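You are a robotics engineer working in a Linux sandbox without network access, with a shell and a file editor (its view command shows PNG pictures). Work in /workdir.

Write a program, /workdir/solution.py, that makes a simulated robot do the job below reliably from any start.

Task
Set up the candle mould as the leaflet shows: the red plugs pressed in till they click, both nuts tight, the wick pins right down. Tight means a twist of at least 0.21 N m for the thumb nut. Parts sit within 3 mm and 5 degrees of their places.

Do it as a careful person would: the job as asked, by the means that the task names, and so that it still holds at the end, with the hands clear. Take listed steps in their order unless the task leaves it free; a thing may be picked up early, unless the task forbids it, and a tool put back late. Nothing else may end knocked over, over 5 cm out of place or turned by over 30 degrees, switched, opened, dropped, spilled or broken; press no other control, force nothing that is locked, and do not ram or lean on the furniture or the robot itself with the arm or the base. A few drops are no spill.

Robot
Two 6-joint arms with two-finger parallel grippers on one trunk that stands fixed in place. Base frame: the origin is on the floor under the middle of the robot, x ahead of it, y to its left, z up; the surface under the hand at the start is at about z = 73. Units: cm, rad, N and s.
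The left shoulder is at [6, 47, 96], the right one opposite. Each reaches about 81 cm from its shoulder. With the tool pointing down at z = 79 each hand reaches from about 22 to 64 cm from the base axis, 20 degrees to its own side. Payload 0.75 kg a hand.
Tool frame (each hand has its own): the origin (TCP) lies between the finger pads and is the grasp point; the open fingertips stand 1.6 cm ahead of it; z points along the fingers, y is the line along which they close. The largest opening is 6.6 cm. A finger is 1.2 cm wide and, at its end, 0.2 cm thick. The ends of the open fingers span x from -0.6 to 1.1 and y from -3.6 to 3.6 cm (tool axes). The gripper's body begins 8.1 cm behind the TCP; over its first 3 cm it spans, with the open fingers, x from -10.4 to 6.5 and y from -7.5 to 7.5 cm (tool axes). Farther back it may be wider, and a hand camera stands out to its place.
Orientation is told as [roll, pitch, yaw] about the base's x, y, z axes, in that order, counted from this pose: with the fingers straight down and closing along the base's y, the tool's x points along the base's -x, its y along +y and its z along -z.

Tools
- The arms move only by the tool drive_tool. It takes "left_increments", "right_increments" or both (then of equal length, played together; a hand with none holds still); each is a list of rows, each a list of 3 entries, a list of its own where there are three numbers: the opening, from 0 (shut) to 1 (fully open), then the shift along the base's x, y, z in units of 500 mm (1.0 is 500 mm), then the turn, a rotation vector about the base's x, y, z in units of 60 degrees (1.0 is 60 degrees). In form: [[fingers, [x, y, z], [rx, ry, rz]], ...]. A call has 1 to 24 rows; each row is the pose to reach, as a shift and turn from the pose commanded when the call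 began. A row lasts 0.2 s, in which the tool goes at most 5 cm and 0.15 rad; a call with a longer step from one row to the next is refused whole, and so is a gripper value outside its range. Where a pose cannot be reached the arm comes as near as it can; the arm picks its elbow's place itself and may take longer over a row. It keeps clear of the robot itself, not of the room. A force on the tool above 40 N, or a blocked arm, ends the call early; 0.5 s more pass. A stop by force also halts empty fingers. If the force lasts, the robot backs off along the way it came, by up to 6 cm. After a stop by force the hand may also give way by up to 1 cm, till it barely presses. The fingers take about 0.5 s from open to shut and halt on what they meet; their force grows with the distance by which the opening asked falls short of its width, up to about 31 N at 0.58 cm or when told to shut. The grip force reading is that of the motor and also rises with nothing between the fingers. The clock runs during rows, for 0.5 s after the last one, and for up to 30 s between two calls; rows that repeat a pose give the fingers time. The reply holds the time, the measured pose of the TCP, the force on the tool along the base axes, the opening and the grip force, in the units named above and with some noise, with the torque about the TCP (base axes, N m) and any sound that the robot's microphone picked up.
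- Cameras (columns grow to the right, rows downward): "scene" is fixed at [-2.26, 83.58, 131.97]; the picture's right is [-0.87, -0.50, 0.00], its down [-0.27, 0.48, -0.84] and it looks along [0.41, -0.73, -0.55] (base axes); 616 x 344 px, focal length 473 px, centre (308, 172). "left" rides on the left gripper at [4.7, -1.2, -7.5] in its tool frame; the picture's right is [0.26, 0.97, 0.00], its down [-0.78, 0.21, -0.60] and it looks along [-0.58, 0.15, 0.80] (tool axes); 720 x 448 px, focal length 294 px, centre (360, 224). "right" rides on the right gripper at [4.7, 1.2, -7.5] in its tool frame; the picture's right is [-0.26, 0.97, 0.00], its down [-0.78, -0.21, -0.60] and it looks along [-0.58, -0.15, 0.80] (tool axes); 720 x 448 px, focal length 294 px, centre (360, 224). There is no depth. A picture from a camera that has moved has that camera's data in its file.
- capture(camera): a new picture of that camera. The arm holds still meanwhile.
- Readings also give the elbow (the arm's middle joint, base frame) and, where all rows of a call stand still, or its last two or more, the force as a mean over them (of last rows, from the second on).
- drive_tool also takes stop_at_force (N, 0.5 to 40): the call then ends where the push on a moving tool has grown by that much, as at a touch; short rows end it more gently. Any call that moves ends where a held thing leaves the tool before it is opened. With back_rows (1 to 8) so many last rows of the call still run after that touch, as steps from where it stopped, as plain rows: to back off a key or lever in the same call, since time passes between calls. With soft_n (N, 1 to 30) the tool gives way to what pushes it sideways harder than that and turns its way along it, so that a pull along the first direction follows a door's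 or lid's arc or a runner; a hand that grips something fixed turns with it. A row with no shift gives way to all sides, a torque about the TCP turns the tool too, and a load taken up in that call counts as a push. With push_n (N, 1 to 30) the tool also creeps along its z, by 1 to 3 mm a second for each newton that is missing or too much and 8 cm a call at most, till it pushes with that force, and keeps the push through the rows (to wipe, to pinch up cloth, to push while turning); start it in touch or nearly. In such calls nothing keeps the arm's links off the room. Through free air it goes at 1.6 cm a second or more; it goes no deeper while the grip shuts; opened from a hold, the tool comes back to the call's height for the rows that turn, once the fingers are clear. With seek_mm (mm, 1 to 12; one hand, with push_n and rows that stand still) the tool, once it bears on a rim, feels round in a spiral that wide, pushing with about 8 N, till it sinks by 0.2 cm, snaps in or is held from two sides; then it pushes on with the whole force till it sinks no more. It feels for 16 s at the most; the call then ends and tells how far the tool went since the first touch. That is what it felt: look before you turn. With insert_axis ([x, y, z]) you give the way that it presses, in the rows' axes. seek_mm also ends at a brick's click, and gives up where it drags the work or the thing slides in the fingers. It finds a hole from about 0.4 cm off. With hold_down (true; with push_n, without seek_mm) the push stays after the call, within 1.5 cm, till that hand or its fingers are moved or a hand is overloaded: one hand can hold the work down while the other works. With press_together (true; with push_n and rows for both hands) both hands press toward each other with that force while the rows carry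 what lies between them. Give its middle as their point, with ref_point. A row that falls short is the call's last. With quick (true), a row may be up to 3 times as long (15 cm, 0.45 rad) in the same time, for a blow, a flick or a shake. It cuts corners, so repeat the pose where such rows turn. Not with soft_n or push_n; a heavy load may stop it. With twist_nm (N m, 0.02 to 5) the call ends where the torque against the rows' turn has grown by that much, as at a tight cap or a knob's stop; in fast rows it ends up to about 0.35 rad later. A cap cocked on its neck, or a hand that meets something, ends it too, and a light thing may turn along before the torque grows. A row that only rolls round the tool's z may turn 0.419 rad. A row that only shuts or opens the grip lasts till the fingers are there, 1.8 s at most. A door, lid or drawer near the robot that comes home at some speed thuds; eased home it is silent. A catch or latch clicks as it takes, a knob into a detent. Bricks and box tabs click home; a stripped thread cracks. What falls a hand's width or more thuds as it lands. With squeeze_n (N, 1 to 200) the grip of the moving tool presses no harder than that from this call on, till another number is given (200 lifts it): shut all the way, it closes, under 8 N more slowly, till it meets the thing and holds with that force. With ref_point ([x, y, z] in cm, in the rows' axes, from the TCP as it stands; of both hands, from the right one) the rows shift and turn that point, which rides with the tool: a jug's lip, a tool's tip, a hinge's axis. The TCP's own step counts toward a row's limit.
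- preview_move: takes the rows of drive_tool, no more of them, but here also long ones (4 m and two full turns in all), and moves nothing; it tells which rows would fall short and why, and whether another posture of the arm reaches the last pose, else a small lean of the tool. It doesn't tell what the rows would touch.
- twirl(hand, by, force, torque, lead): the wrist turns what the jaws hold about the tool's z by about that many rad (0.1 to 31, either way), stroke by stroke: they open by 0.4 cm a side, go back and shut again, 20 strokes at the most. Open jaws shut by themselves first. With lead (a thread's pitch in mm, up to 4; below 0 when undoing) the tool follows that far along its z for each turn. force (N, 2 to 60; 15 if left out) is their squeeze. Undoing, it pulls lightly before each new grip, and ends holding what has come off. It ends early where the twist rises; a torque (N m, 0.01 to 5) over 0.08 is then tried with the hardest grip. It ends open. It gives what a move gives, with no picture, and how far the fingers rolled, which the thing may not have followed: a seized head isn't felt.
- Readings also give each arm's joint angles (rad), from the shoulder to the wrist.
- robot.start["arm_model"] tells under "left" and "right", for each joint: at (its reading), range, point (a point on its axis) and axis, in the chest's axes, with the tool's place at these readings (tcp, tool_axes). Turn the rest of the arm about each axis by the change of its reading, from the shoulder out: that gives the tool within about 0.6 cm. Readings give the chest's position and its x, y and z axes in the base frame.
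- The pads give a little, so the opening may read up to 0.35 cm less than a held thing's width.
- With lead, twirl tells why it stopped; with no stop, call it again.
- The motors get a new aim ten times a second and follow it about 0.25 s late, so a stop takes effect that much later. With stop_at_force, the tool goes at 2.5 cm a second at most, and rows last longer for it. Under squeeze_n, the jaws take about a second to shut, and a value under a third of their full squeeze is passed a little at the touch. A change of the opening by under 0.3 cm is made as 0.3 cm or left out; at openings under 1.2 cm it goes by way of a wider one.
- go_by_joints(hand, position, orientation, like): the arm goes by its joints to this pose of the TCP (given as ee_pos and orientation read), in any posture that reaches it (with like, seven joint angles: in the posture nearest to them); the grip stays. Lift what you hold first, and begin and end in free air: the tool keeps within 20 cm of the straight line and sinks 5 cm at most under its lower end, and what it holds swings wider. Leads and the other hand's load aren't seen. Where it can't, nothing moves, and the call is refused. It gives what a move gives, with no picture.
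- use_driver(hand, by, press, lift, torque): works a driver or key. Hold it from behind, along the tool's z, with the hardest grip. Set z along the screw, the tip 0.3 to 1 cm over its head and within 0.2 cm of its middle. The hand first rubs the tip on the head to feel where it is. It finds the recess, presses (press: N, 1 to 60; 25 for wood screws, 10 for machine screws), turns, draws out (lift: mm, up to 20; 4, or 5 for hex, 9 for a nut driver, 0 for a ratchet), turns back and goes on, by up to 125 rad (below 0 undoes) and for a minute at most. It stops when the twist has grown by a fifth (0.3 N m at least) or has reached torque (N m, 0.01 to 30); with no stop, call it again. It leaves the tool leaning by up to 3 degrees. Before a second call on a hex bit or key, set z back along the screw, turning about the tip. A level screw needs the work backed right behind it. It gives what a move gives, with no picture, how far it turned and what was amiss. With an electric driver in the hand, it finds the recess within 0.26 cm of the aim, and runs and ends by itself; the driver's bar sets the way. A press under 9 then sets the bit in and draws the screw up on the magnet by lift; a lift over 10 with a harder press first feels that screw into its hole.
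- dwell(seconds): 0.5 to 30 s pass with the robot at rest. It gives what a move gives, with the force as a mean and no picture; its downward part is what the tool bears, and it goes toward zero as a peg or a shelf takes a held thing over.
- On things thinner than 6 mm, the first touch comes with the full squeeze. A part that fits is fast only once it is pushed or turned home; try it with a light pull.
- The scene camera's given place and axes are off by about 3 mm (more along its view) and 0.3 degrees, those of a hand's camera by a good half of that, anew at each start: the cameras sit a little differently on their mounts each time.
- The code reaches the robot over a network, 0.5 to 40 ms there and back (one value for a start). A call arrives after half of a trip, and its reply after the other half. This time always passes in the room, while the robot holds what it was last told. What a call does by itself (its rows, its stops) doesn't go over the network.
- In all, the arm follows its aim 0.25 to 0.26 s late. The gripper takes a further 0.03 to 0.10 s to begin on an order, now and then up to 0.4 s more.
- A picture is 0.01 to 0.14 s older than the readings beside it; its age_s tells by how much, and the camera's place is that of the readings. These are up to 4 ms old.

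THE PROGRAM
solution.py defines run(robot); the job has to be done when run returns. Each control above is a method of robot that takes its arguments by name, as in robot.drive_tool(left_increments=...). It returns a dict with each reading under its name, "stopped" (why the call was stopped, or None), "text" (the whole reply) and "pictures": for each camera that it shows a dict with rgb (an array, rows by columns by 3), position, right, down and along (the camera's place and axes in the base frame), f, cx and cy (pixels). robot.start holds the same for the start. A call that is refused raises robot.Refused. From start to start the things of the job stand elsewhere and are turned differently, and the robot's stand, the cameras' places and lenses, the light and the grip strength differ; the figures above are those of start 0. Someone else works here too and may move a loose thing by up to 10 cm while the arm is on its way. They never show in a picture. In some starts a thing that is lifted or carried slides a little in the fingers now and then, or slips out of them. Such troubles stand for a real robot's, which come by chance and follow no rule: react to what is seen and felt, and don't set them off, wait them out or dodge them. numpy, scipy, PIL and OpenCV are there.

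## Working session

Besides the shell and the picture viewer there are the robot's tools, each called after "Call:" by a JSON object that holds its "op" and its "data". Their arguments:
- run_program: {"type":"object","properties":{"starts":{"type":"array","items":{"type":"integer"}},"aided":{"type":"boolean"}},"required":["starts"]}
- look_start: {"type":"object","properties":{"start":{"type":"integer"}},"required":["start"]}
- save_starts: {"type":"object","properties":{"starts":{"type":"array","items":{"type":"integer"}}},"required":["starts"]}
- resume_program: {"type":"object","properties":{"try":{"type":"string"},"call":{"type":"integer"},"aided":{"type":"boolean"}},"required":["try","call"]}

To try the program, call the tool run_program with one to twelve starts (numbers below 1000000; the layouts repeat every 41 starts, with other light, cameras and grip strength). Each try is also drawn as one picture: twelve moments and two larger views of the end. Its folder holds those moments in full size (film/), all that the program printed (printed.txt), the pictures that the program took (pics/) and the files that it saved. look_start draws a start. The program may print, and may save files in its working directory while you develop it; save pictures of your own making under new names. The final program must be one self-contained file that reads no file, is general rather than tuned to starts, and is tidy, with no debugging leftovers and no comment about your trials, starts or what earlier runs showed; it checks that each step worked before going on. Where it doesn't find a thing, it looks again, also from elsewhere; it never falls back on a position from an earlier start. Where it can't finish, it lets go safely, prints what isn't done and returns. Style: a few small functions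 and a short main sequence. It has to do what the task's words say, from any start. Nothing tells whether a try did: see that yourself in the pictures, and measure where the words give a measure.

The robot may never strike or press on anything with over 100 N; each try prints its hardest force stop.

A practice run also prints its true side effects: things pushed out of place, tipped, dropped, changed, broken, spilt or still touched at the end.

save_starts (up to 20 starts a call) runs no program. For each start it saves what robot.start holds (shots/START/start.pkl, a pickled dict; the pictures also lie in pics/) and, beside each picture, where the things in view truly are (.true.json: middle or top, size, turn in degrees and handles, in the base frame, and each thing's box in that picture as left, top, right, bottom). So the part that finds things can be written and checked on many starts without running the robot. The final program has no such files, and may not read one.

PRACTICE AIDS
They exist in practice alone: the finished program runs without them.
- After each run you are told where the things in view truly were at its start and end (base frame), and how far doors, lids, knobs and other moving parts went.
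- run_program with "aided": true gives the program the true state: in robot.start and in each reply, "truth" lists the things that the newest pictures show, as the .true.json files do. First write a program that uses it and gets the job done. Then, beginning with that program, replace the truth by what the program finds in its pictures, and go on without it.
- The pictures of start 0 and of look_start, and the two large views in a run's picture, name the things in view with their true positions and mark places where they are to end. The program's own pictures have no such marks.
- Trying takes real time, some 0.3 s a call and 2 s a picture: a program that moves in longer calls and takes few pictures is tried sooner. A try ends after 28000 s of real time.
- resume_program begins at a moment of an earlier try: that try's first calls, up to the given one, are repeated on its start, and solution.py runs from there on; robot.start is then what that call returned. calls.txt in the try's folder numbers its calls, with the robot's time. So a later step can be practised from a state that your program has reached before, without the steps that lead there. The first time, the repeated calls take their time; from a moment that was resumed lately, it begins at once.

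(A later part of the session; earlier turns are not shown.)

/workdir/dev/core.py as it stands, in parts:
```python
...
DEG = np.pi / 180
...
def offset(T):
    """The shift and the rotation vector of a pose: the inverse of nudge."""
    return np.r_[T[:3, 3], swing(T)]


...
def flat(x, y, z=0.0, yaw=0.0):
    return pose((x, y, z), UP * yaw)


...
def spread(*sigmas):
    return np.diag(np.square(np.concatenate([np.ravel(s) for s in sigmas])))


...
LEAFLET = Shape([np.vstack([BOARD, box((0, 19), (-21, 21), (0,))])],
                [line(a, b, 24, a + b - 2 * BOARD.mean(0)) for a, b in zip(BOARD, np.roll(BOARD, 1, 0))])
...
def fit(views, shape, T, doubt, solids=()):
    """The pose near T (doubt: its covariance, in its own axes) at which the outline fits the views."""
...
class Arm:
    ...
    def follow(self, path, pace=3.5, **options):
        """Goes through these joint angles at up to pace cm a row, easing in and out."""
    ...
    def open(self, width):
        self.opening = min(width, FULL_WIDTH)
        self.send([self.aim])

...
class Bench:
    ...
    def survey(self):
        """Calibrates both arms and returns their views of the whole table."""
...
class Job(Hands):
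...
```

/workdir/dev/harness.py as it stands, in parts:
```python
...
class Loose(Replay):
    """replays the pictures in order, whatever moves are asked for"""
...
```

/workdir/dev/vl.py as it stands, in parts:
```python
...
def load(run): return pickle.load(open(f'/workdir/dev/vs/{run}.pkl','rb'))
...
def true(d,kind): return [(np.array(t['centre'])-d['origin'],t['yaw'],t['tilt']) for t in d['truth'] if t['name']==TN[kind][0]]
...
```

```bash
cd /workdir; cat src/f_job.py
```

```text
# ---------------------------------------------------------------- handling

SHOULDER = 13.3             # the height at which the posts widen below their threads
PLUG_PINCHED = 2.78         # fingers that stand wider apart have caught a plug's flange
SPIRAL = [(0, 0), (0, 0), (0.12, 0), (-0.12, 0), (0, 0.12), (0, -0.12), (0.17, 0.17), (-0.17, -0.17), (0.17, -0.17), (-0.17, 0.17)]


class Lost(Trouble):
    """A part is not where it was thought to be."""


class Hands(Planner):
    """Picks parts up, puts them in or down, and looks at what came of it."""

    def approach(self, hold, T):
        """Brings the fingers, set for a hold, to just short of a part at T."""
        self.park(self.other(hold.arm))
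        hold.arm.opening = hold.grip.span
        self.travel(hold.arm, hold.arm.geometry.joints(T @ hold.tool() @ BACK))

    def locate(self, arm, part, T):
        """The exact pose of a part that should be at T; a long one may have been slid along itself."""
        kind, views, solids = part.kind, [self.look(arm)], [self.solids(part)]
        found = self.judge(views, part, T)[0] if on_mould(T) else fit(views, kind.shape, T, resting(kind, T, 0.2), solids)
        print("    located", offset(inv(T) @ found.pose)[:3].round(2), round(found.match, 2), found.count, end=" ")  #D
        print("others", [(p.kind.name, round(float(norm((p.pose - T)[:2, 3]))), round(float(f.match), 2), f.count) for p in self.parts if p is not part and not on_mould(p.pose) for f in [fit(views, p.kind.shape, p.pose, resting(p.kind, p.pose, 0.1), [self.solids(p)])] if f.count > 15 and f.match < 0.55])  #D
        rivals = [fit(views, kind.shape, found.pose @ pose((0, y, 0)), spread([0.1, 0.8, 0.05], [0.1 * DEG] * 3), solids)
                  for y in np.arange(-10, 11, 2) if y and kind.long and not on_mould(T)]
        if rivals: print("    rivals", [(round(float(f.match), 2), f.count) for f in rivals])  #D
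        if found.match < 0.45 or any(f.match * f.count > 1.12 * found.match * found.count and f.match > found.match for f in rivals):
            raise Lost(f"a {kind.name} is not where it was")
        return found.pose

    def lift(self, arm):
        arm.glide(pose(UP * (rise(arm.held.kind, arm.tool() @ arm.grip) + HOVER)) @ arm.tool())

    def pick(self, carry):
        part, hold, arm, kind = carry.part, carry.hold, carry.hold.arm, carry.part.kind
        print("  pick", kind.name, carry.start[:3, 3].round(1), arm.side, "tilt", round(hold.tilt / DEG), hold.grip.point[1], "hd", round(heading(carry.start) / DEG), "to", carry.end[:3, 3].round(1), "hd", round(heading(carry.end) / DEG), "cost", round(carry.cost, 1), "t", arm.reply["time_s"], "call", self.robot.n)  #D
        self.approach(hold, carry.start)
        part.pose = self.locate(arm, part, carry.start)
        arm.settle(part.pose @ hold.tool(), [TIP], 0.15)
        arm.close(kind.squeeze)
        print("    width", arm.width, arm.reply[arm.side + "_finger_force"], "off", (apply(inv(arm.tool()) @ part.pose, hold.grip.point) - TIP).round(2))  #D
        if not arm.grips(hold) or arm.width > (PLUG_PINCHED if kind is PLUGS and upright(part.pose) else hold.grip.span - 0.45):
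            raise Trouble(f"the fingers got no good hold of a {kind.name}")
        arm.held, arm.hold, arm.grip = part, hold, inv(arm.tool()) @ part.pose
        arm.grip[1, 3] -= apply(arm.grip, hold.grip.point)[1]
        self.lift(arm)

    def bring(self, arm, T):
        self.travel(arm, arm.geometry.joints(T @ inv(arm.grip)))

    def let_go(self, arm, width):
        if arm.held:
            arm.held.pose = arm.tool() @ arm.grip
        arm.held, arm.opening = None, min(width, FULL_WIDTH)
        with suppress(Stopped):
            arm.press(TIP, 0)
        if arm.width < arm.opening - 0.3:
            arm.open(width)
        with suppress(Stopped):
            arm.back_off()

    def regard(self, arm, helped=()):
        """Measures how the held part sits in the fingers, where it may have slid."""
        kind = arm.held.kind
        if not arm.grips(arm.hold):
            raise Lost(f"a {kind.name} has slipped out of the fingers")
        views = [self.look(arm), *helped]
        tool = views[0].camera @ inv(arm.lens)
        give = max(0, 1 - (arm.width + 0.1) / kind.width) * (kind is PLUGS)
        squash = np.diag([1 + give / 6, 1 - give, 1, 1])
        fits = []
        for slide in (0.12, 0.7):
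            doubt = carried(spread([slide, 0.04, slide], np.array([1, 12 * slide, 1]) * DEG), inv(arm.grip) @ pose(TIP))
            fits.append(fit(views, kind.shape, tool @ arm.grip @ squash, doubt, [self.solids()]))
        found = fits[int(fits[1].match > max(fits[0].match + 0.1, 0.62))]
        u, _, vt = np.linalg.svd((found.pose @ inv(squash))[:3, :3])
        found.pose[:3, :3] = u @ vt
        change = offset(inv(tool @ arm.grip) @ found.pose)  #D
        print("    in hand", (change[:3] * 10).round(1), (change[3:] / DEG).round(1), [round(float(f.match), 2) for f in fits], found.count, "base", [(round(float(v.found.match), 2), v.found.count) for v in views], ((tool - arm.tool())[:3, 3] * 10).round(1), "SLID" * bool(norm(change[:3]) > 0.4))  #D
        if found.match > 0.45:
            arm.grip = inv(tool) @ found.pose
        if getattr(self.robot, "truth", None): self.robot.tell(self, arm, tool @ arm.grip)  #D

    def view_of(self, arm, target):
        """A slanting view of a point; none if this arm's camera can't get there."""
        q = next(self.viewpoints(arm, target, bearing(arm.geometry.root(), target), 45 * DEG, 24), None)
        if q is None:
            return []
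        self.travel(arm, q)
        return [self.look(arm)]

    def report(self, arm, tag, T):  #D
        P = arm.tool() @ arm.grip  #D
        print("     ", tag, (P[:3, 3] - T[:3, 3] * (1, 1, 0)).round(2), (swing(inv(T) @ P) / DEG).round(1), arm.reply.get(arm.side + "_mean force", arm.reply[arm.side + "_contact_force"]), arm.width, self.clicks())  #D

    def feet(self, arm):
        """The points of the held part that have to meet its place, in the tool's frame."""
        return apply(arm.grip, [(0, y, 0) for y in POSTS] if arm.held.kind.long else [(0, 0, 0)])

    def height(self, arm):
        return apply(arm.tool(), self.feet(arm))[:, 2].max()

    def over(self, arm, T, z, x=0, y=0, yaw=0):
        """The tool's pose that holds the part over its place T with its foot at height z, and so far aside."""
        return pose((x, y, z - T[2, 3])) @ T @ about(2, yaw) @ inv(arm.grip)

    def enter(self, arm, T):
        """Feels for the way into the place at T, by trying around it."""
        kind = arm.held.kind
        mouth = T[2, 3] + rise(kind, T)
        self.bring(arm, self.over(arm, T, mouth + HOVER) @ arm.grip)
        for x, y in SPIRAL:
            self.regard(arm, self.view_of(self.other(arm), T[:3, 3] * (1, 1, 0) + UP * mouth) if kind is PINS else ())
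            arm.settle(self.over(arm, T, mouth + 0.3, x, y), self.feet(arm), kind.care)
            arm.glide(self.over(arm, T, mouth - (1.1 if kind.long else 0.8), x, y), pace=0.35)
            if kind.long:
                self.regard(arm)
            self.report(arm, "probe", T)  #D
            if self.height(arm) < mouth - (0.5 if kind.long else 0.3):
                return
            arm.glide(self.over(arm, T, mouth + 1))
        raise Trouble(f"a {kind.name} does not go into its place")

    def press_home(self, arm, T):
        """Presses a short part down till it clicks or goes no further."""
        kind, clicks = arm.held.kind, self.count(PLUGS, home=True)
        arm.glide(self.over(arm, T, T[2, 3]), pace=0.8)
        self.report(arm, "down", T)  #D
        for extra in (0, 4, 8, 12):
            arm.press(arm.grip[:3, 3], kind.push + extra)
            self.report(arm, kind.push + extra, T)  #D
            if self.clicks() > clicks if kind is PLUGS else self.height(arm) < T[2, 3] + 0.15:
                return
        if kind is PLUGS:
            raise Trouble("a plug does not click")

    def guide_home(self, arm, T):
        """Lowers a pin plumb, so that its tip finds the plug's funnel; it starts anew if the tip stands on the rim."""
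        for attempt in range(3):
            if attempt:
                arm.glide(self.over(arm, T, T[2, 3] + 6), pace=0.8)
                self.regard(arm)
            arm.glide(self.over(arm, T, T[2, 3] + 2.1), pace=0.8)
            self.report(arm, "stage", T)  #D
            arm.settle(self.over(arm, T, T[2, 3] + 1.4), [TIP], 0.1)
            arm.glide(self.over(arm, T, T[2, 3]), pace=0.5)
            self.report(arm, "down", T)  #D
            arm.press(arm.grip[:3, 3], PINS.push)
            self.report(arm, "pressed", T)  #D
            if self.height(arm) < T[2, 3] + 0.25:
                return

    def slide_home(self, arm, T):
        """Lowers a long part along the posts, with a wobble if it catches on their shoulders."""
        for wobble in (0.15, 0.22, 0.3, None):
            arm.glide(self.over(arm, T, T[2, 3]), pace=0.8)
            self.report(arm, "down", T)  #D
            arm.press(arm.grip[:3, 3], arm.held.kind.push)
            self.regard(arm)
            self.report(arm, "pressed", T)  #D
            if wobble is None or self.height(arm) < T[2, 3] + 0.4:
                return
            arm.glide(self.over(arm, T, SHOULDER + 0.4))
            arm.glide(*(self.over(arm, T, SHOULDER - 0.5 * t, *wobble * np.sin(np.array([3, 4, 5]) * 2 * np.pi * t) / (1, 1, 16))
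                        for t in np.linspace(0, 1, 41)), pace=0.25)

    def set_down(self, arm, T):
        self.bring(arm, pose(UP * HOVER) @ T)
        self.regard(arm)
        arm.settle(pose(UP * 0.2) @ T @ inv(arm.grip), [TIP], 0.2)
        arm.glide(pose(-UP * 0.2) @ T @ inv(arm.grip), pace=0.4)

    def put(self, arm, T):
        kind = arm.held.kind
        if rise(kind, T):
            self.enter(arm, T)
            (self.slide_home if kind.long else self.guide_home if kind is PINS else self.press_home)(arm, T)
        else:
            self.set_down(arm, T)
        self.let_go(arm, arm.hold.grip.span)

    def check(self, arm, part, T):
        """Whether a part sits as at T, by a second view if need be; its pose becomes T if so, else the one seen."""
        views = [self.look(arm)]
        found, error = self.judge(views, part, T)
        if found.match < 0.6 or error > SEATED:
            found, error = self.judge(views + self.view_of(arm, apply(T, part.kind.patch)), part, T)
        if found.match < 0.45:
            raise Lost(f"a {part.kind.name} is not where it was left")
        part.pose = T if error <= SEATED else found.pose
        return error <= SEATED

    def tamp(self, part, T):
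        """Presses with shut fingers on a long part that has stuck on its way down to T, near its higher end."""
        point = max(apply(part.pose, [(0, y, part.kind.patch[2]) for y in (-5, 5)]), key=lambda p: p[2])
        hold = self.poke(part, point, point + UP * (T - part.pose)[2, 3])
        print("  tamp", point, hold and (hold.arm.side, hold.tilt))  #D
        if hold is None:
            return
        self.approach(hold, pose(point))
        hold.arm.settle(pose(point + UP * 0.3) @ hold.tool(), [TIP], 0.2)
        hold.arm.glide(flat(*point[:2], T[2, 3] + part.kind.patch[2]) @ hold.tool(), pace=0.3)
        hold.arm.press(TIP, 6)
        self.let_go(hold.arm, 0)
        self.check(hold.arm, part, T)

    def shove(self, part):
        """Pushes a long part that lies too close to the base along itself, till one of its ends stands free."""
        for way in sorted((1, -1), key=lambda way: -way * part.pose[1, 3]):
            T = part.pose @ flat(0, 0, 0, np.pi * (way * part.pose[1, 1] < 0))
            length = 19 - way * apply(T, (0, 13.5, 0))[1]
            points = apply(T, [(0, y, 0.3) for y in (-15.3, length - 14.2)])
            hold = self.poke(part, *points)
            print("  shove", way, length, points, hold and (hold.arm.side, hold.tilt, hold.grip.yaw))  #D
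            if hold and length > 1 and distances(apply(T @ pose((0, length + 1, 0)), part.kind.skin), self.solids(part))[1:].min() > 0:
                self.approach(hold, pose(points[0]))
                hold.arm.settle(pose(points[0]) @ hold.tool(), [TIP], 0.2)
                hold.arm.glide(pose(points[1]) @ hold.tool(), pace=0.4)
                hold.arm.glide(pose(points[1] - T[:3, 1]) @ hold.tool())
                self.let_go(hold.arm, 0)
                self.find_anew(part)
                return True
        return False

    def find_anew(self, part):
        self.parts = [p for p in self.parts if p is not part]
        self.search(part)

    def put_back(self, carry):
        """Returns the held part to where it came from, or else to a free place; on the table it is left to right itself."""
        arm, part = carry.hold.arm, carry.part
        lying = carry.start @ carry.hold.tool() @ arm.grip
        lying = pose(-UP * part.kind.bottom(lying)) @ lying
        elsewhere = self.places(part, self.middle(), [inv(flat(*lying[:2, 3])) @ lying])
        for T in chain([carry.start if rise(part.kind, carry.start) else lying], islice(elsewhere, 5)):
            with suppress(Trouble):
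                self.lift(arm)
            with suppress(Trouble):
                self.put(arm, T)
            if not (arm.held and arm.grips(carry.hold)):
                return
        raise Trouble(f"a {part.kind.name} cannot be put back")

    def recover(self, carry):
        """Frees the hand after a failed carry, and finds out where the part is."""
        arm, part = carry.hold.arm, carry.part
        if arm.held and arm.grips(carry.hold):
            self.put_back(carry)
        if arm.held or norm((arm.tool() - part.pose @ carry.hold.tool())[:3, 3]) < 3:
            self.let_go(arm, max(carry.hold.grip.span, arm.width + 1.7 * (arm.opening == 0)))
        self.find_anew(part)

    def move(self, carry):
        """Tries a carry, and notes where the part is after it."""
        arm, part = carry.hold.arm, carry.part
        try:
            self.pick(carry)
            self.put(arm, carry.end)
            part.waiting = True
            if not (upright(carry.start) or on_mould(carry.end)):
                self.find_anew(part)
            elif not self.check(arm, part, carry.end) and part.kind.long and on_mould(carry.end):
                self.tamp(part, carry.end)
            self.failed = []
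        except Trouble as trouble:
            print(f"Trying again, since {trouble}.")
            self.failed.append(carry.hold)
            self.recover(carry)


# ---------------------------------------------------------------- the nuts

NUT_DOWN = 13.73            # the height of a tight nut's foot
FLAT = 45 * DEG             # from one flat of a nut to the next
NOTCHES = 6                 # steps of a stroke in that angle
DROP = 0.125 / 8            # how far the nut sinks in that angle
TRAVEL = 48                 # flats that it runs before it meets the bar
ACROSS_CORNERS = 2.8        # fingers that stand wider apart are not on the flats
TWIST = 0.29                # N m, beyond the arm's own friction


class Nut:
    """A nut on its post, and the strokes with which one hand turns it."""

    def __init__(self, job, part):
        self.job, self.part = job, part
        self.centre = flat(0, part.pose[1, 3], NUT_DOWN)
        solids = np.vstack([TABLE, job.solids(part)])
        holds = job.holds(NUTS, [Grip((0, 0, 0.5), 5.2)], (10, 20, 28, 35, 42))
        entries = job.stances(NUTS, self.centre, part, holds=holds, turns=range(-24, 25, 12))
        arcs = {hold: self.arc(hold, solids) for hold in entries}
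        if all(len(arc) < 2 * NOTCHES for arc in arcs.values()):
            raise Trouble("no hand can turn a nut")
        self.hold = max(arcs, key=lambda hold: (len(arcs[hold]) - NOTCHES) * (1 - 0.5 * hold.tilt))
        self.arm, self.entry, self.path = self.hold.arm, entries[self.hold][1], arcs[self.hold]
        self.phase = 0          # the step of the path at which the fingers face two flats
        self.flats = 0.0        # how far the nut has been turned
        self.idle = []          # the arm's readings of the twist while the nut ran free
        self.twists = [0, 0]    # and what it read beyond those since
        self.tight = False
        print("  screw", self.arm.side, round(self.hold.tilt / DEG), len(self.path) * 7.5, {(h.arm.side[0], round(h.tilt / DEG)): len(p) * 7.5 for h, p in arcs.items() if p})  #D

    def arc(self, hold, solids):
        """The joint angles of the longest clockwise stroke that a hold can give the nut."""
        arm, halves = hold.arm, []
        for way in (1, -1):
            yaws = bearing(arm.geometry.root(), self.centre[:3, 3]) + way * np.arange(0.5, 19) * FLAT / NOTCHES
            path = (arm.geometry.joints(self.centre @ about(2, yaw) @ hold.tool(), 1) for yaw in yaws)
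            halves.append(list(takewhile(lambda q: q is not None and arm.gaps(q, solids, hold.grip.span).min() > 0.3, path)))
        return halves[0][::-1] + halves[1]

    def step(self):
        return int(np.argmin(norm(self.path - self.arm.q, axis=1)))

    def swing_to(self, step):
        here = self.step()
        self.arm.follow(self.path[here:step + 1] if here < step else self.path[step:here + 1][::-1], 3.85)

    def take_hold(self, flats, squeeze):
        """Shuts the fingers on the nut; returns the steps for a stroke of up to so many flats."""
        starts = range(self.phase % NOTCHES, len(self.path), NOTCHES)
        flats = min(flats, len(starts) - 1)
        first = starts[(len(starts) - 1 - flats) // 2]
        self.swing_to(first)
        self.arm.close(squeeze)
        if abs(self.arm.width - ACROSS_CORNERS) > 0.4:
            self.arm.open(self.hold.grip.span)
            raise Trouble("the fingers get no hold on a nut")
        return first, first + flats * NOTCHES

    def twist(self):
        """The torque with which the nut resists, as the arm reads it."""
        reply, side = self.arm.reply, self.arm.side
        lever = (self.arm.tool() - self.centre)[:3, 3] / 100
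        return (reply[side + "_ft_torque"] + np.cross(lever, reply[side + "_contact_force"]))[2]

    def spin(self, first, last):
        self.arm.follow(self.path[first:last + 1], 3.85)
        self.idle.append(self.twist())
        return last

    def wind(self, first, last):
        """Turns a notch at a time, till the nut resists enough or begins to force the fingers apart."""
        narrowest = self.arm.width
        for step in range(first + 1, last + 1):
            self.arm.follow([self.path[step]])
            print("        wind", step, round(self.twist() - np.median(self.idle), 2), self.arm.width, self.arm.reply[self.arm.side + "_ft_torque"][2])  #D
            self.twists.append(self.twist() - np.median(self.idle))
            narrowest = min(narrowest, self.arm.width)
            self.tight = np.mean(self.twists[-3:]) > TWIST - 0.05 * (self.arm.width > narrowest + 0.1)
            if self.tight:
                break
        return step

    def turn_to(self, flats, stroke, squeeze):
        """Comes to the nut, turns it on to so many flats in all or till it is tight, and leaves it."""
        self.job.approach(self.hold, self.entry)
        self.arm.settle(self.entry @ self.hold.tool(), [TIP], 0.2)
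        while not self.tight and self.flats < flats - 0.5:
            first, last = self.take_hold(round(flats - self.flats), squeeze)
            try:
                last = stroke(first, last)
            except Stopped:
                last = max(first + 1, self.step())
            self.flats += (last - first) / NOTCHES
            self.phase = last + (self.arm.width > ACROSS_CORNERS)
            self.job.robot.nut(self.job, self.arm, self.part, self.hold, "%s %.2f %d-%d idle %.2f" % ("TIGHT" if self.tight else "turned", self.flats, first, self.phase, self.twist()), self.flats > 43)  #D
            self.arm.open(self.hold.grip.span)
        self.swing_to(int(np.argmin(norm(self.path - self.arm.geometry.joints(self.entry @ self.hold.tool()), axis=1))))
        self.arm.back_off()

    def run_down(self, flats):
        """Spins the nut down to so many flats, and makes sure by eye that it has sunk as far."""
        for _ in range(3):
            self.turn_to(flats, self.spin, 15)
            self.part.pose = expected = pose(UP * DROP * (TRAVEL - flats)) @ self.centre
            with suppress(Lost):
                self.job.check(self.arm, self.part, expected)
            behind = (self.part.pose - expected)[2, 3]
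            if behind < SEATED:
                return
            self.flats -= behind / DROP - 6
        raise Trouble("a nut does not run down its post")


# ---------------------------------------------------------------- the job

class Job(Hands):
    def fill(self, kind, y):
        """Gets a part of this kind into its place at y."""
        for _ in range(14):
            for part in self.loose(kind):
                part.home = np.allclose(part.pose[:3, 2:], [(0, 0), (0, y), (1, kind.seat)])
            if y not in self.open_spots(kind):
                return
            carry = self.toward(kind, y)
            if carry:
                self.move(carry)
            else:
                self.retreat(kind)
        raise Trouble(f"a {kind.name} could not be put in its place")

    def retreat(self, kind):
        """Does what may open a way where no carry was found."""
        if self.failed:
            self.failed = []
        elif self.missing(kind):
            self.search(Part(kind, np.eye(4)))
        elif not (kind.long and self.shove(self.loose(kind)[0])):
            raise Trouble(f"there is no way to bring a {kind.name} to its place")

    def rescue_all(self):
        """Moves out the parts that the growing mould would shut in."""
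        for _ in range(6):
            carry = next(filter(None, map(self.rescue, self.loose(TUBES, PANS, BARS, NUTS))), None)
            if carry is None:
                return
            self.move(carry)

    def step(self, kind):
        self.due = kind
        if kind in (PLUGS, TUBES):
            self.rescue_all()
        for y in self.open_spots(kind):
            self.fill(kind, y)

    def tighten(self):
        """Runs both nuts down, then tightens them by turns, so that the pan stays level on the tubes."""
        nuts = [Nut(self, part) for part in self.parts if part.kind is NUTS]
        for nut in nuts:
            nut.run_down(TRAVEL - 2)
        self.robot.checkpoint(self, "down", nuts)  #D
        for more in range(24):
            nut = nuts[more % 2 - 1]
            if not nut.tight:
                nut.turn_to(TRAVEL + more, nut.wind, 200)
        if not all(nut.tight for nut in nuts):
            raise Trouble("the nuts do not come tight")

    def faults(self):
        """Looks the mould over from both sides, and returns the parts that don't sit right."""
        views, faulty = [], []
        for arm in self.arms:
            self.park(self.other(arm))
            views += self.view_of(arm, np.array([0, 5 * arm.sign, 11]))
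        for part in self.parts:
            found, error = self.judge(views, part, part.pose)
            if found.match > 0.72 and found.count > (20 if part.kind is PINS else 40) and error > 1.5 * SEATED:
                part.pose, part.home = found.pose, False
                faulty.append(part)
        return faulty

    def finish(self):
        """Puts in the pins, again if one stands proud, and makes sure that all is still in place."""
        for _ in range(3):
            self.step(PINS)
            faulty = self.faults()
            if {part.kind for part in faulty} != {PINS}:
                break
        if faulty:
            raise Trouble(f"a {faulty[0].kind.name} does not sit right")
        if self.clicks() < len(HOLES):
            raise Trouble("a plug has come loose")

    def withdraw(self):
        """Lays down what a hand still holds, and takes both hands away."""
        for arm in self.arms:
            if arm.held:
                with suppress(Trouble):
                    arm.glide(pose(-UP * arm.held.kind.bottom(arm.tool() @ arm.grip)) @ arm.tool(), stop_at_force=10)
                with suppress(Trouble):
                    self.let_go(arm, arm.hold.grip.span)
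            with suppress(Trouble):
                self.park(arm)


def run(robot):
    job = Job(robot)
    try:
        job.explore()
        robot.checkpoint(job, "explored", None)  #D
        for kind in (PLUGS, TUBES, PANS, BARS, NUTS):
            job.step(kind)
            robot.checkpoint(job, kind.name, None)  #D
        job.tighten()
        robot.checkpoint(job, "tight", None)  #D
        job.finish()
        robot.checkpoint(job, "pin", None)  #D
        print("The candle mould is set up.")
    except (Trouble, robot.Refused) as trouble:
        robot.checkpoint(job, "trouble", None)  #D
        left = [kind.name + "s" * (len(kind.spots) > 1) for kind in KINDS if job.open_spots(kind)]
        print(f"Not done: {trouble}. Still to be put in place: {', '.join(left) or 'nothing'}.")
    job.withdraw()
```

```bash
cd /workdir/dev; cat harness.py; echo ------; cat t37.py; echo -----; cat t37b.py; echo ----; cat sol_full.py; ls ../runs | sed 's/_start.*//' | sort | uniq -c | tail -8; df -h /workdir | tail -1
```

```text
import pickle,cv2,time,numpy as np
np.set_printoptions(precision=2,suppress=True,linewidth=200)
def pack(r):
    r=dict(r)
    if r.get('pictures'): r['pictures']={k:dict(p,rgb=cv2.imencode('.png',p['rgb'],[cv2.IMWRITE_PNG_COMPRESSION,1])[1]) for k,p in r['pictures'].items()}
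    return r
def unpack(r):
    r=dict(r)
    if r.get('pictures'): r['pictures']={k:dict(p,rgb=cv2.imdecode(p['rgb'],1)) for k,p in r['pictures'].items()}
    return r
import os,core
def now():
    open('tick','w').write('x'); return os.stat('tick').st_mtime
class Rec:
    """records all calls"""
    def __init__(s,robot,n=0):
        s.robot=robot; s.start=robot.start; s.Refused=robot.Refused; s.f=open('calls.pkl','wb'); s.n=n; s.t={}; s.last=now(); s.truth=s.start.get('truth')
        pickle.dump(('start',{},pack(s.start)),s.f)
    def nut(s,j,arm,nut,hold,tag,truth=False):
        P=arm.tool()@np.linalg.inv(hold.tool()); r=arm.reply; h=arm.side
        print('     ',tag,r['time_s'],(P[:3,3]-(0,nut.pose[1,3],13.73)).round(2),round(core.heading(P)/core.DEG),'F',r[h+'_contact_force'],'T',r[h+'_ft_torque'],arm.width,r[h+'_finger_force'],'clicks',j.clicks(),sum(a.heard.count('pop') for a in j.arms),end=' ')
        if truth and s.truth:
            s.capture(camera=h); print([(t['centre'][2],t['yaw']) for t in s.truth if t['name']=='thumb nut' and t['centre'][2]>76],end='')
        print()
    def checkpoint(s,j,name,extra): j.extra=extra; save(j,name)
    def tell(s,j,arm,P,kind=None):
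        kind=kind or arm.held.kind; name,h={'plug':('rubber plug',1.2),'tube':('mould tube',4.25),'pan':('pouring pan',.7),'bar':('wick bar',.6),'nut':('thumb nut',.75),'pin':('wick pin',6.5)}[kind.name]
        a=j.arms[0]; o=(a.mount[:3,3]-a.geometry.root()[:3,3]); o=np.array([round((o[0]-.2)/5)*5+.2,round(o[1]/5)*5,73])
        c=core.apply(P,(0,0,h)); t=[x for x in s.truth if x['name']==name]
        if not t: return
        x=min(t,key=lambda x:np.linalg.norm(np.array(x['centre'])-o-c)); print('         true-est',((np.array(x['centre'])-o-c)*10).round(1),x['yaw'],x['tilt'])
    def __getattr__(s,name):
        def call(**k):
            t=now(); a=s.t.setdefault('cpu',[0,0]); a[1]+=t-s.last; r=getattr(s.robot,name)(**k); s.n+=1; a=s.t.setdefault(name,[0,0]); a[0]+=1; s.last=now(); a[1]+=s.last-t
            if r.get('truth'): s.truth=r['truth']
            pickle.dump((name,k,pack(r)),s.f); s.f.flush(); return r
        return call
def calls(run):
    f=open(f'/workdir/runs/{run}/calls.pkl','rb'); L=[]
    while True:
        try: L.append(pickle.load(f))
        except EOFError: return L
class End(BaseException): pass
class Replay:
    class Refused(Exception): pass
    def __init__(s,run,n=0):
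        s.L=calls(run); s.start=unpack(s.L[0][2]); s.n=n; s.k=0; s.truth=None
    def __getattr__(s,name):
        def call(**k):
            s.k+=1; s.n+=1
            if s.k>=len(s.L) or s.L[s.k][0]!=name: raise End(f'{s.k} {name}')
            r=unpack(s.L[s.k][2]); s.truth=r.get('truth') or s.truth; return r
        return call
import io,core
NAMES=['PLUGS','TUBES','PANS','BARS','NUTS','PINS']
class P(pickle.Pickler):
    def persistent_id(s,o):
        if isinstance(o,(Rec,Replay)): return 'robot'
        if isinstance(o,core.Kind): return NAMES[core.KINDS.index(o)]
def save(job,name):
    P(open(f'state_{name}.pkl','wb')).dump((job,job.robot.n)); print('== checkpoint',name,'call',job.robot.n,'t',max(a.reply['time_s'] for a in job.arms),{k:(v[0],round(v[1])) for k,v in job.robot.t.items()})
def restore(run,name,robot):
    class U(pickle.Unpickler):
        def persistent_load(s,i): return robot if i=='robot' else getattr(core,i)
    job,n=U(open(f'/workdir/runs/{run}/state_{name}.pkl','rb')).load(); robot.n=n; return job
def extra(r): return [l for l in r['text'].split('\n') if not l.startswith(('left_','right_','time','chest'))]
class Dropper(Rec):
    """lets the held part fall in the middle of a move, to practise the recovery"""
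    row=None
    def drive_tool(s,**k):
        call=Rec.__getattr__(s,'drive_tool'); key=[x for x in k if x.endswith('increments')][0]; rows=k[key]
        if s.row is None or rows[0][0]>0 or 'squeeze_n' in k: return call(**k)
        if len(rows)<=s.row+1: s.row=max(0,s.row-len(rows)); return call(**k)
        call(**{key:[[1.0*(i>=s.row),*r[1:]] for i,r in enumerate(rows[:s.row+4])]}); s.row=None
        r=call(**{key:[[0,[0,0,0],[0,0,0]]]}); r['stopped']='dropped on purpose'; return r
class Loose(Replay):
    """replays the pictures in order, whatever moves are asked for"""
    def __getattr__(s,name):
        def call(**k):
            L=s.L; c=s.k+1
            while c<len(L) and L[c][0]!='capture': c+=1
            if c>=len(L): raise End('end')
            if name=='capture':
                while L[c+1][0]=='capture' and L[c+1][1]==L[c][1]: c+=1
                assert L[c][1]['camera']==k['camera'],(c,k); s.k=s.n=c; r=unpack(L[c][2]); s.truth=r.get('truth') or s.truth; return r
            side=k.get('hand') or [x for x in k if x.endswith('increments')][0][:-11]
            if L[c][1]['camera']!=side or name=='go_by_joints':
                c=[i for i in range(s.k+1,c) if side+'_ee_pos' in L[i][2] and (L[i][1].get('hand')==side or side+'_increments' in L[i][1])] or [i for i in range(s.k+1) if side+'_ee_pos' in L[i][2]]
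                return dict(L[c[0 if name=='go_by_joints' else -1]][2],stopped=None)
            while side+'_increments' not in L[c][1]: c-=1
            return dict(L[c][2],stopped=None)
        return call
------
import os
for v in ('OMP_NUM_THREADS','OPENBLAS_NUM_THREADS'): os.environ[v]='1'
import sys,core,io,contextlib,pickle
from harness import *
from core import *
cv2.setNumThreads(1)
NM={'plug':'rubber plug','tube':'mould tube','pan':'pouring pan','bar':'wick bar','nut':'thumb nut','pin':'wick pin'}
for run in sys.argv[1:]:
    r=Loose(run); j=Job(r); j.travel=lambda arm,q: arm.follow([q]); buf=io.StringIO()
    try:
        with contextlib.redirect_stdout(buf): views=j.survey(); j.find_fixtures(views)
    except (Exception,End) as e: print(run,'FAIL',repr(e)); continue
    print(run,len(views),' '.join(l[l.index('['):] for l in buf.getvalue().split('\n') if 'tips' in l))
    a=j.arms[0]; o=(a.mount[:3,3]-a.geometry.root()[:3,3]); o=np.array([round((o[0]-.2)/5)*5+.2,round(o[1]/5)*5,73])
    tr=[t for n in range(r.k+1) for t in r.L[n][2].get('truth',[])]
    for kind in KINDS:
        C=np.array([t['centre'] for t in tr if t['name']==NM[kind.name]])-o; S=[j.solids()]; rows=[]
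        for T in j.guesses(kind,views,False):
            true=norm(C[:,:2]-T[:2,3],axis=1).min()<1.2; ok=looks_like(kind,T,views,S)
            if not (ok or true): continue
            f=fit(views,kind.shape,T,resting(kind,T,0.2),S)
            near=[v for v in views if norm(v.camera[:3,3]-T[:3,3])<56]
            g=fit(near,kind.shape,T,resting(kind,T,0.2),S) if near else f
            rows.append((true,ok,f.match,f.count,g.match,g.count))
        t=sorted([x for x in rows if x[0]],key=lambda x:-x[2])[:len(kind.spots)]; f=max([x for x in rows if not x[0] and x[3]>70],key=lambda x:x[2],default=(0,)*6); g=max([x for x in rows if not x[0] and x[5]>70],key=lambda x:x[4],default=(0,)*6)
        print('   %-4s n %d ok %d  all %.2f/%d near %.2f/%d | false all %.2f near %.2f'%(kind.name,len(t),sum(x[1] for x in t),min(x[2] for x in t),min(x[3] for x in t),min(x[4] for x in t),min(x[5] for x in t),f[2],g[4]),flush=True)
        with contextlib.redirect_stdout(buf): j.detect(kind,views,j.guesses(kind,views,False),0.55)
    print('   missing',[j.missing(k) for k in KINDS])
-----
import os
for v in ('OMP_NUM_THREADS','OPENBLAS_NUM_THREADS'): os.environ[v]='1'
import sys,core,io,contextlib,pickle
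from harness import *
from core import *
cv2.setNumThreads(1)
NM={'plug':'rubber plug','tube':'mould tube','pan':'pouring pan','bar':'wick bar','nut':'thumb nut','pin':'wick pin'}
for run in sys.argv[1:]:
    r=Loose(run); j=Job(r); j.travel=lambda arm,q: arm.follow([q]); buf=io.StringIO()
    try:
        with contextlib.redirect_stdout(buf): views=j.survey(); j.find_fixtures(views)
    except (Exception,End) as e: print(run,'FAIL',repr(e)); continue
    print(run,len(views),' '.join(l[l.index('['):] for l in buf.getvalue().split('\n') if 'tips' in l))
    continue
    tr=[t for n in range(r.k+1) for t in r.L[n][2].get('truth',[])]
    for kind in KINDS:
        C=np.array([t['centre'] for t in tr if t['name']==NM[kind.name]])-o; S=[j.solids()]; rows=[]
        for T in j.guesses(kind,views,False):
            true=norm(C[:,:2]-T[:2,3],axis=1).min()<1.2; ok=looks_like(kind,T,views,S)
            if not (ok or true): continue
            f=fit(views,kind.shape,T,resting(kind,T,0.2),S)
            near=[v for v in views if norm(v.camera[:3,3]-T[:3,3])<56]
            g=fit(near,kind.shape,T,resting(kind,T,0.2),S) if near else f
            rows.append((true,ok,f.match,f.count,g.match,g.count))
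        t=sorted([x for x in rows if x[0]],key=lambda x:-x[2])[:len(kind.spots)]; f=max([x for x in rows if not x[0] and x[3]>70],key=lambda x:x[2],default=(0,)*6); g=max([x for x in rows if not x[0] and x[5]>70],key=lambda x:x[4],default=(0,)*6)
        print('   %-4s n %d ok %d  all %.2f/%d near %.2f/%d | false all %.2f near %.2f'%(kind.name,len(t),sum(x[1] for x in t),min(x[2] for x in t),min(x[3] for x in t),min(x[4] for x in t),min(x[5] for x in t),f[2],g[4]),flush=True)
        with contextlib.redirect_stdout(buf): j.detect(kind,views,j.guesses(kind,views,False),0.55)
    print('   missing',[j.missing(k) for k in KINDS])
----
import os
for v in ('OMP_NUM_THREADS','OPENBLAS_NUM_THREADS'): os.environ[v]='1'
import sys; sys.path.insert(0,'/workdir/dev')
import core, traceback
from harness import *
cv2.setNumThreads(1)
def run(robot):
    r=Rec(robot); so=sys.stdout; sys.stdout=open('log.txt','w',buffering=1)
    try: core.run(r)
    except Exception: print('CRASH',traceback.format_exc()[-700:])
    finally:
        sys.stdout=so
        print(''.join(l for l in open('log.txt') if not l.startswith((' ','=','left','right','leaflet'))))
      1 023
      3 024
     10 025
     12 026
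     12 027
     12 028
     12 029
     12 030
/dev/vda        252G   11G   71G  14% /
```

```bash
cd /workdir; grep -h "^leaflet" runs/02[6-9]_*/log.txt runs/030_*/log.txt | head -70; ls runs/030_start40; ls shots | head -50
```

```text
leaflet [12.3  -6.98 -0.02 -0.    0.   -0.02] 0.86 block [  8.01 -24.44   0.04  -0.     0.     0.  ] 0.77
leaflet [12.51 -5.93 -0.02  0.    0.   -0.05] 0.89 block [  7.99 -24.51   0.07   0.     0.     0.  ] 0.81
leaflet [12.65  6.99 -0.   -0.    0.   -0.01] 0.94 block [  8.   -24.49   0.     0.     0.     0.  ] 0.83
leaflet [12.11 -2.58 -0.04  0.    0.   -0.04] 0.9 block [  7.99 -24.5    0.03   0.    -0.    -0.  ] 0.82
leaflet [11.76 -2.45 -0.03  0.    0.   -0.  ] 0.89 block [  7.99 -24.49   0.04  -0.    -0.    -0.  ] 0.85
leaflet [12.39 -5.59  0.04 -0.    0.    0.05] 0.93 block [  7.99 -24.46   0.06   0.    -0.     0.  ] 0.74
leaflet [12.09  7.87  0.05  0.    0.    0.01] 0.9 block [  7.99 -24.47   0.04   0.    -0.    -0.  ] 0.75
leaflet [12.51 -0.79 -0.03  0.    0.   -0.04] 0.89 block [  7.99 -24.5    0.04   0.     0.     0.  ] 0.84
leaflet [11.93  2.72  0.01  0.    0.    0.05] 0.94 block [  7.97 -24.49   0.06   0.    -0.    -0.  ] 0.88
leaflet [11.44  5.53  0.03  0.    0.    0.03] 0.94 block [  7.96 -24.49   0.05  -0.    -0.    -0.  ] 0.75
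leaflet [10.67 -0.8  -0.   -0.    0.   -0.  ] 0.91 block [  8.   -24.48   0.04   0.    -0.    -0.  ] 0.86
leaflet [10.95 -3.06  0.    0.    0.    0.01] 0.92 block [  8.01 -24.49   0.04   0.    -0.    -0.  ] 0.86
leaflet [11.72 -2.01  0.    0.    0.    0.  ] 0.91 block [  7.99 -24.49   0.05   0.    -0.     0.  ] 0.87
leaflet [11.7  -7.42  0.02 -0.    0.    0.06] 0.95 block [  8.   -24.48   0.05   0.    -0.     0.  ] 0.83
leaflet [12.31 -6.98 -0.02 -0.    0.   -0.02] 0.89 block [  8.01 -24.45   0.04  -0.    -0.     0.  ] 0.79
leaflet [13.58 -3.55 -0.01  0.    0.    0.01] 0.92 block [  7.97 -24.48   0.06   0.     0.    -0.  ] 0.79
leaflet [12.51 -5.91 -0.02  0.    0.   -0.05] 0.92 block [  7.98 -24.5    0.08   0.     0.     0.  ] 0.8
leaflet [12.63  6.97  0.02  0.    0.   -0.01] 0.93 block [  8.01 -24.47   0.01   0.     0.     0.  ] 0.84
leaflet [11.76 -5.76 -0.    0.    0.    0.02] 0.93 block [  8.01 -24.48   0.05  -0.    -0.     0.  ] 0.86
leaflet [13.45 10.25 -0.01  0.    0.    0.  ] 0.97 block [  7.99 -24.48   0.06   0.    -0.     0.  ] 0.83
leaflet [12.1  -2.6  -0.    0.    0.   -0.04] 0.92 block [  8.   -24.51   0.04   0.     0.    -0.  ] 0.78
leaflet [12.49 -0.77 -0.02  0.    0.   -0.04] 0.91 block [  7.99 -24.5    0.04  -0.    -0.    -0.  ] 0.8
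leaflet [11.45  5.54  0.01  0.    0.    0.04] 0.95 block [  7.97 -24.48   0.05   0.    -0.     0.  ] 0.75
leaflet [12.31 -7.34 -0.02  0.    0.    0.03] 0.97 block [  7.97 -24.48   0.06   0.    -0.    -0.  ] 0.9
leaflet [10.86  3.69  0.07  0.    0.   -0.  ] 0.9 block [  8.   -24.5    0.04   0.    -0.    -0.  ] 0.77
leaflet [12.49 -7.82  0.02  0.    0.    0.05] 0.97 block [  7.98 -24.49   0.07  -0.    -0.     0.  ] 0.83
leaflet [12.39 -0.05 -0.    0.    0.   -0.04] 0.89 block [  7.99 -24.49   0.06   0.    -0.     0.  ] 0.87
leaflet [11.53 -8.24  0.   -0.    0.    0.04] 0.92 block [  7.99 -24.49   0.04   0.    -0.    -0.  ] 0.84
leaflet [12.01 -3.62 -0.01  0.    0.    0.01] 0.96 block [  7.99 -24.5    0.05  -0.     0.     0.  ] 0.84
leaflet [11.64 -8.35  0.05  0.    0.   -0.06] 0.87 block [  8.   -24.49   0.06   0.    -0.    -0.  ] 0.83
leaflet [13.58 -6.66 -0.01 -0.    0.   -0.  ] 0.96 block [  8.   -24.5    0.05  -0.    -0.    -0.  ] 0.87
leaflet [11.02 -1.69  0.02  0.    0.   -0.01] 0.87 block [  7.97 -24.51   0.03   0.    -0.    -0.  ] 0.82
leaflet [12.65 -1.47 -0.01 -0.    0.    0.02] 0.93 block [  8.02 -24.49   0.03  -0.     0.    -0.  ] 0.87
leaflet [10.71  3.44  0.01  0.    0.   -0.01] 0.92 block [  7.99 -24.51   0.05   0.     0.    -0.  ] 0.76
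leaflet [11.58 -2.57  0.01  0.    0.    0.05] 0.88 block [  7.97 -24.48   0.03   0.    -0.    -0.  ] 0.79
leaflet [12.05  1.33  0.04  0.    0.   -0.02] 0.86 block [  7.99 -24.5    0.05   0.    -0.    -0.  ] 0.85
leaflet [11.72 -2.01 -0.01  0.    0.    0.  ] 0.9 block [  7.98 -24.5    0.05   0.    -0.    -0.  ] 0.87
leaflet [12.53 -5.92 -0.02  0.    0.   -0.05] 0.88 block [  8.03 -24.5    0.06   0.    -0.     0.  ] 0.79
leaflet [12.39 -0.07  0.02  0.    0.   -0.04] 0.89 block [  7.98 -24.49   0.05   0.    -0.    -0.  ] 0.9
leaflet [12.64  6.97  0.01 -0.    0.   -0.01] 0.93 block [  7.99 -24.47   0.03   0.     0.     0.  ] 0.83
leaflet [12.01 -3.62 -0.    0.    0.    0.01] 0.95 block [  7.99 -24.5    0.06   0.     0.    -0.  ] 0.83
leaflet [11.63 -8.32  0.02  0.    0.   -0.06] 0.86 block [  7.99 -24.49   0.07   0.    -0.    -0.  ] 0.83
leaflet [11.43  7.42  0.01  0.    0.   -0.  ] 0.94 block [  7.95 -24.48   0.07   0.    -0.    -0.  ] 0.88
leaflet [11.01 -1.69  0.03  0.    0.   -0.01] 0.86 block [  7.96 -24.49   0.04   0.    -0.    -0.  ] 0.83
leaflet [11.6  -2.58  0.04  0.    0.    0.05] 0.88 block [  8.   -24.46   0.02   0.    -0.    -0.  ] 0.76
leaflet [12.5  -0.78 -0.04  0.    0.   -0.04] 0.89 block [  8.01 -24.49   0.04   0.     0.     0.  ] 0.84
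leaflet [11.93  2.72  0.03  0.    0.    0.05] 0.96 block [  7.99 -24.51   0.05   0.    -0.    -0.  ] 0.86
leaflet [10.66 -0.81  0.01 -0.    0.   -0.  ] 0.9 block [  7.97 -24.51   0.06   0.    -0.    -0.  ] 0.87
leaflet [12.63  6.96  0.02  0.    0.   -0.01] 0.92 block [  7.99 -24.48   0.01   0.     0.    -0.  ] 0.84
leaflet [12.41 -4.97 -0.    0.    0.   -0.04] 0.87 block [  7.97 -24.5    0.07   0.    -0.     0.  ] 0.8
leaflet [11.89 -4.75  0.    0.    0.   -0.05] 0.9 block [  7.98 -24.49   0.05  -0.    -0.    -0.  ] 0.88
leaflet [11.25  3.48 -0.02 -0.    0.   -0.01] 0.92 block [  8.02 -24.5    0.02   0.     0.    -0.  ] 0.82
leaflet [12.67  5.83  0.03  0.    0.    0.02] 0.96 block [  7.97 -24.49   0.05   0.     0.    -0.  ] 0.83
leaflet [12.1   7.89  0.02  0.    0.    0.01] 0.93 block [  7.99 -24.48   0.04   0.    -0.    -0.  ] 0.79
leaflet [ 12.79 -11.62  -0.    -0.     0.     0.03] 0.93 block [  8.   -24.47   0.03  -0.     0.     0.  ] 0.83
leaflet [12.81 -5.03  0.04 -0.    0.   -0.02] 0.91 block [  8.   -24.49   0.05   0.    -0.     0.  ] 0.86
leaflet [11.68 -2.01  0.03  0.    0.    0.  ] 0.89 block [  7.97 -24.49   0.04   0.     0.    -0.  ] 0.79
leaflet [11.6  -2.57  0.03  0.    0.    0.05] 0.91 block [  7.97 -24.47   0.04   0.    -0.    -0.  ] 0.78
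leaflet [  6.23 -13.2    0.02  -0.     0.    -0.12] 0.74 block [  7.97 -24.46   0.06  -0.    -0.    -0.  ] 0.82
leaflet [11.95  2.71 -0.01  0.    0.    0.05] 0.96 block [  7.97 -24.5    0.06   0.    -0.    -0.  ] 0.88
calls.pkl
calls.txt
film
film.png
log.txt
pics
printed.txt
solution.py
state_explored.pkl
state_plug.pkl
state_trouble.pkl
tick
0
1
10
11
12
13
14
15
16
17
18
19
2
20
21
22
23
24
25
26
27
28
29
3
30
31
32
33
34
35
36
37
38
39
4
40
41
42
5
6
7
8
9
```

```bash
cd /workdir/dev; cat > t45.py <<'EOF'
import os
for v in ('OMP_NUM_THREADS','OPENBLAS_NUM_THREADS'): os.environ[v]='1'
import sys,core,io,contextlib,pickle,time
from harness import *
from core import *
cv2.setNumThreads(1)
for run in sys.argv[1:]:
    r=Loose(run); j=Job(r); j.travel=lambda arm,q: arm.follow([q]); buf=io.StringIO()
    try:
        with contextlib.redirect_stdout(buf): views=j.survey()
    except (Exception,End) as e: print(run,'FAIL',repr(e)); continue
    wide = spread([1.5, 2.5, 0.1], [0.2 * DEG, 0.5 * DEG, 2 * DEG])
    t=time.time()
    fits=[(y,a,fit(views[::2], LEAFLET, flat(12, y, 0, a*DEG), wide)) for y in range(-16, 17, 4) for a in (-5,0,5)]
    print(run,len(views),round(time.time()-t,1))
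    for y,a,f in sorted(fits,key=lambda x:-x[2].match)[:10]: print('   ',y,a,offset(f.pose)[[0,1,5]].round(2),round(f.match,2),f.count)
EOF
python t45.py 030_start40 030_start4; python - <<'EOF'
import json,glob
for s in (40,4,5):
    for f in glob.glob(f'/workdir/shots/{s}/pics/*scene.true.json'):
        d=json.load(open(f)); d=d if isinstance(d,list) else d.get('things',d)
        for t in d:
            if 'leaf' in t['name'] or 'base' in t['name']: print(s,t)
EOF
```

```text
030_start40 24 10.8
    12 -5 [ 8.65  7.51 -0.11] 0.95 642
    8 -5 [ 8.65  7.51 -0.11] 0.95 642
    4 -5 [ 8.65  7.51 -0.11] 0.95 642
    12 0 [ 8.65  7.51 -0.11] 0.94 642
    4 0 [ 8.65  7.51 -0.11] 0.94 642
    -12 -5 [  6.18 -13.49  -0.12] 0.76 593
    -4 -5 [ 7.36 -3.46 -0.12] 0.7 646
    -8 -5 [ 7.35 -3.49 -0.12] 0.7 646
    0 -5 [ 7.37 -3.43 -0.12] 0.68 646
    16 -5 [ 9.88 18.51 -0.12] 0.67 579
030_start4 24 5.0
    -4 0 [11.59 -2.57  0.05] 0.91 661
    0 -5 [11.59 -2.57  0.05] 0.91 661
    -8 0 [11.59 -2.57  0.05] 0.91 661
    4 -5 [11.59 -2.57  0.05] 0.91 661
    4 0 [11.59 -2.57  0.05] 0.91 661
    -4 5 [11.59 -2.57  0.05] 0.91 661
    -4 -5 [11.59 -2.57  0.05] 0.91 661
    0 0 [11.59 -2.57  0.05] 0.91 661
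    -8 5 [11.59 -2.57  0.05] 0.91 661
    0 5 [11.59 -2.57  0.05] 0.91 661
```

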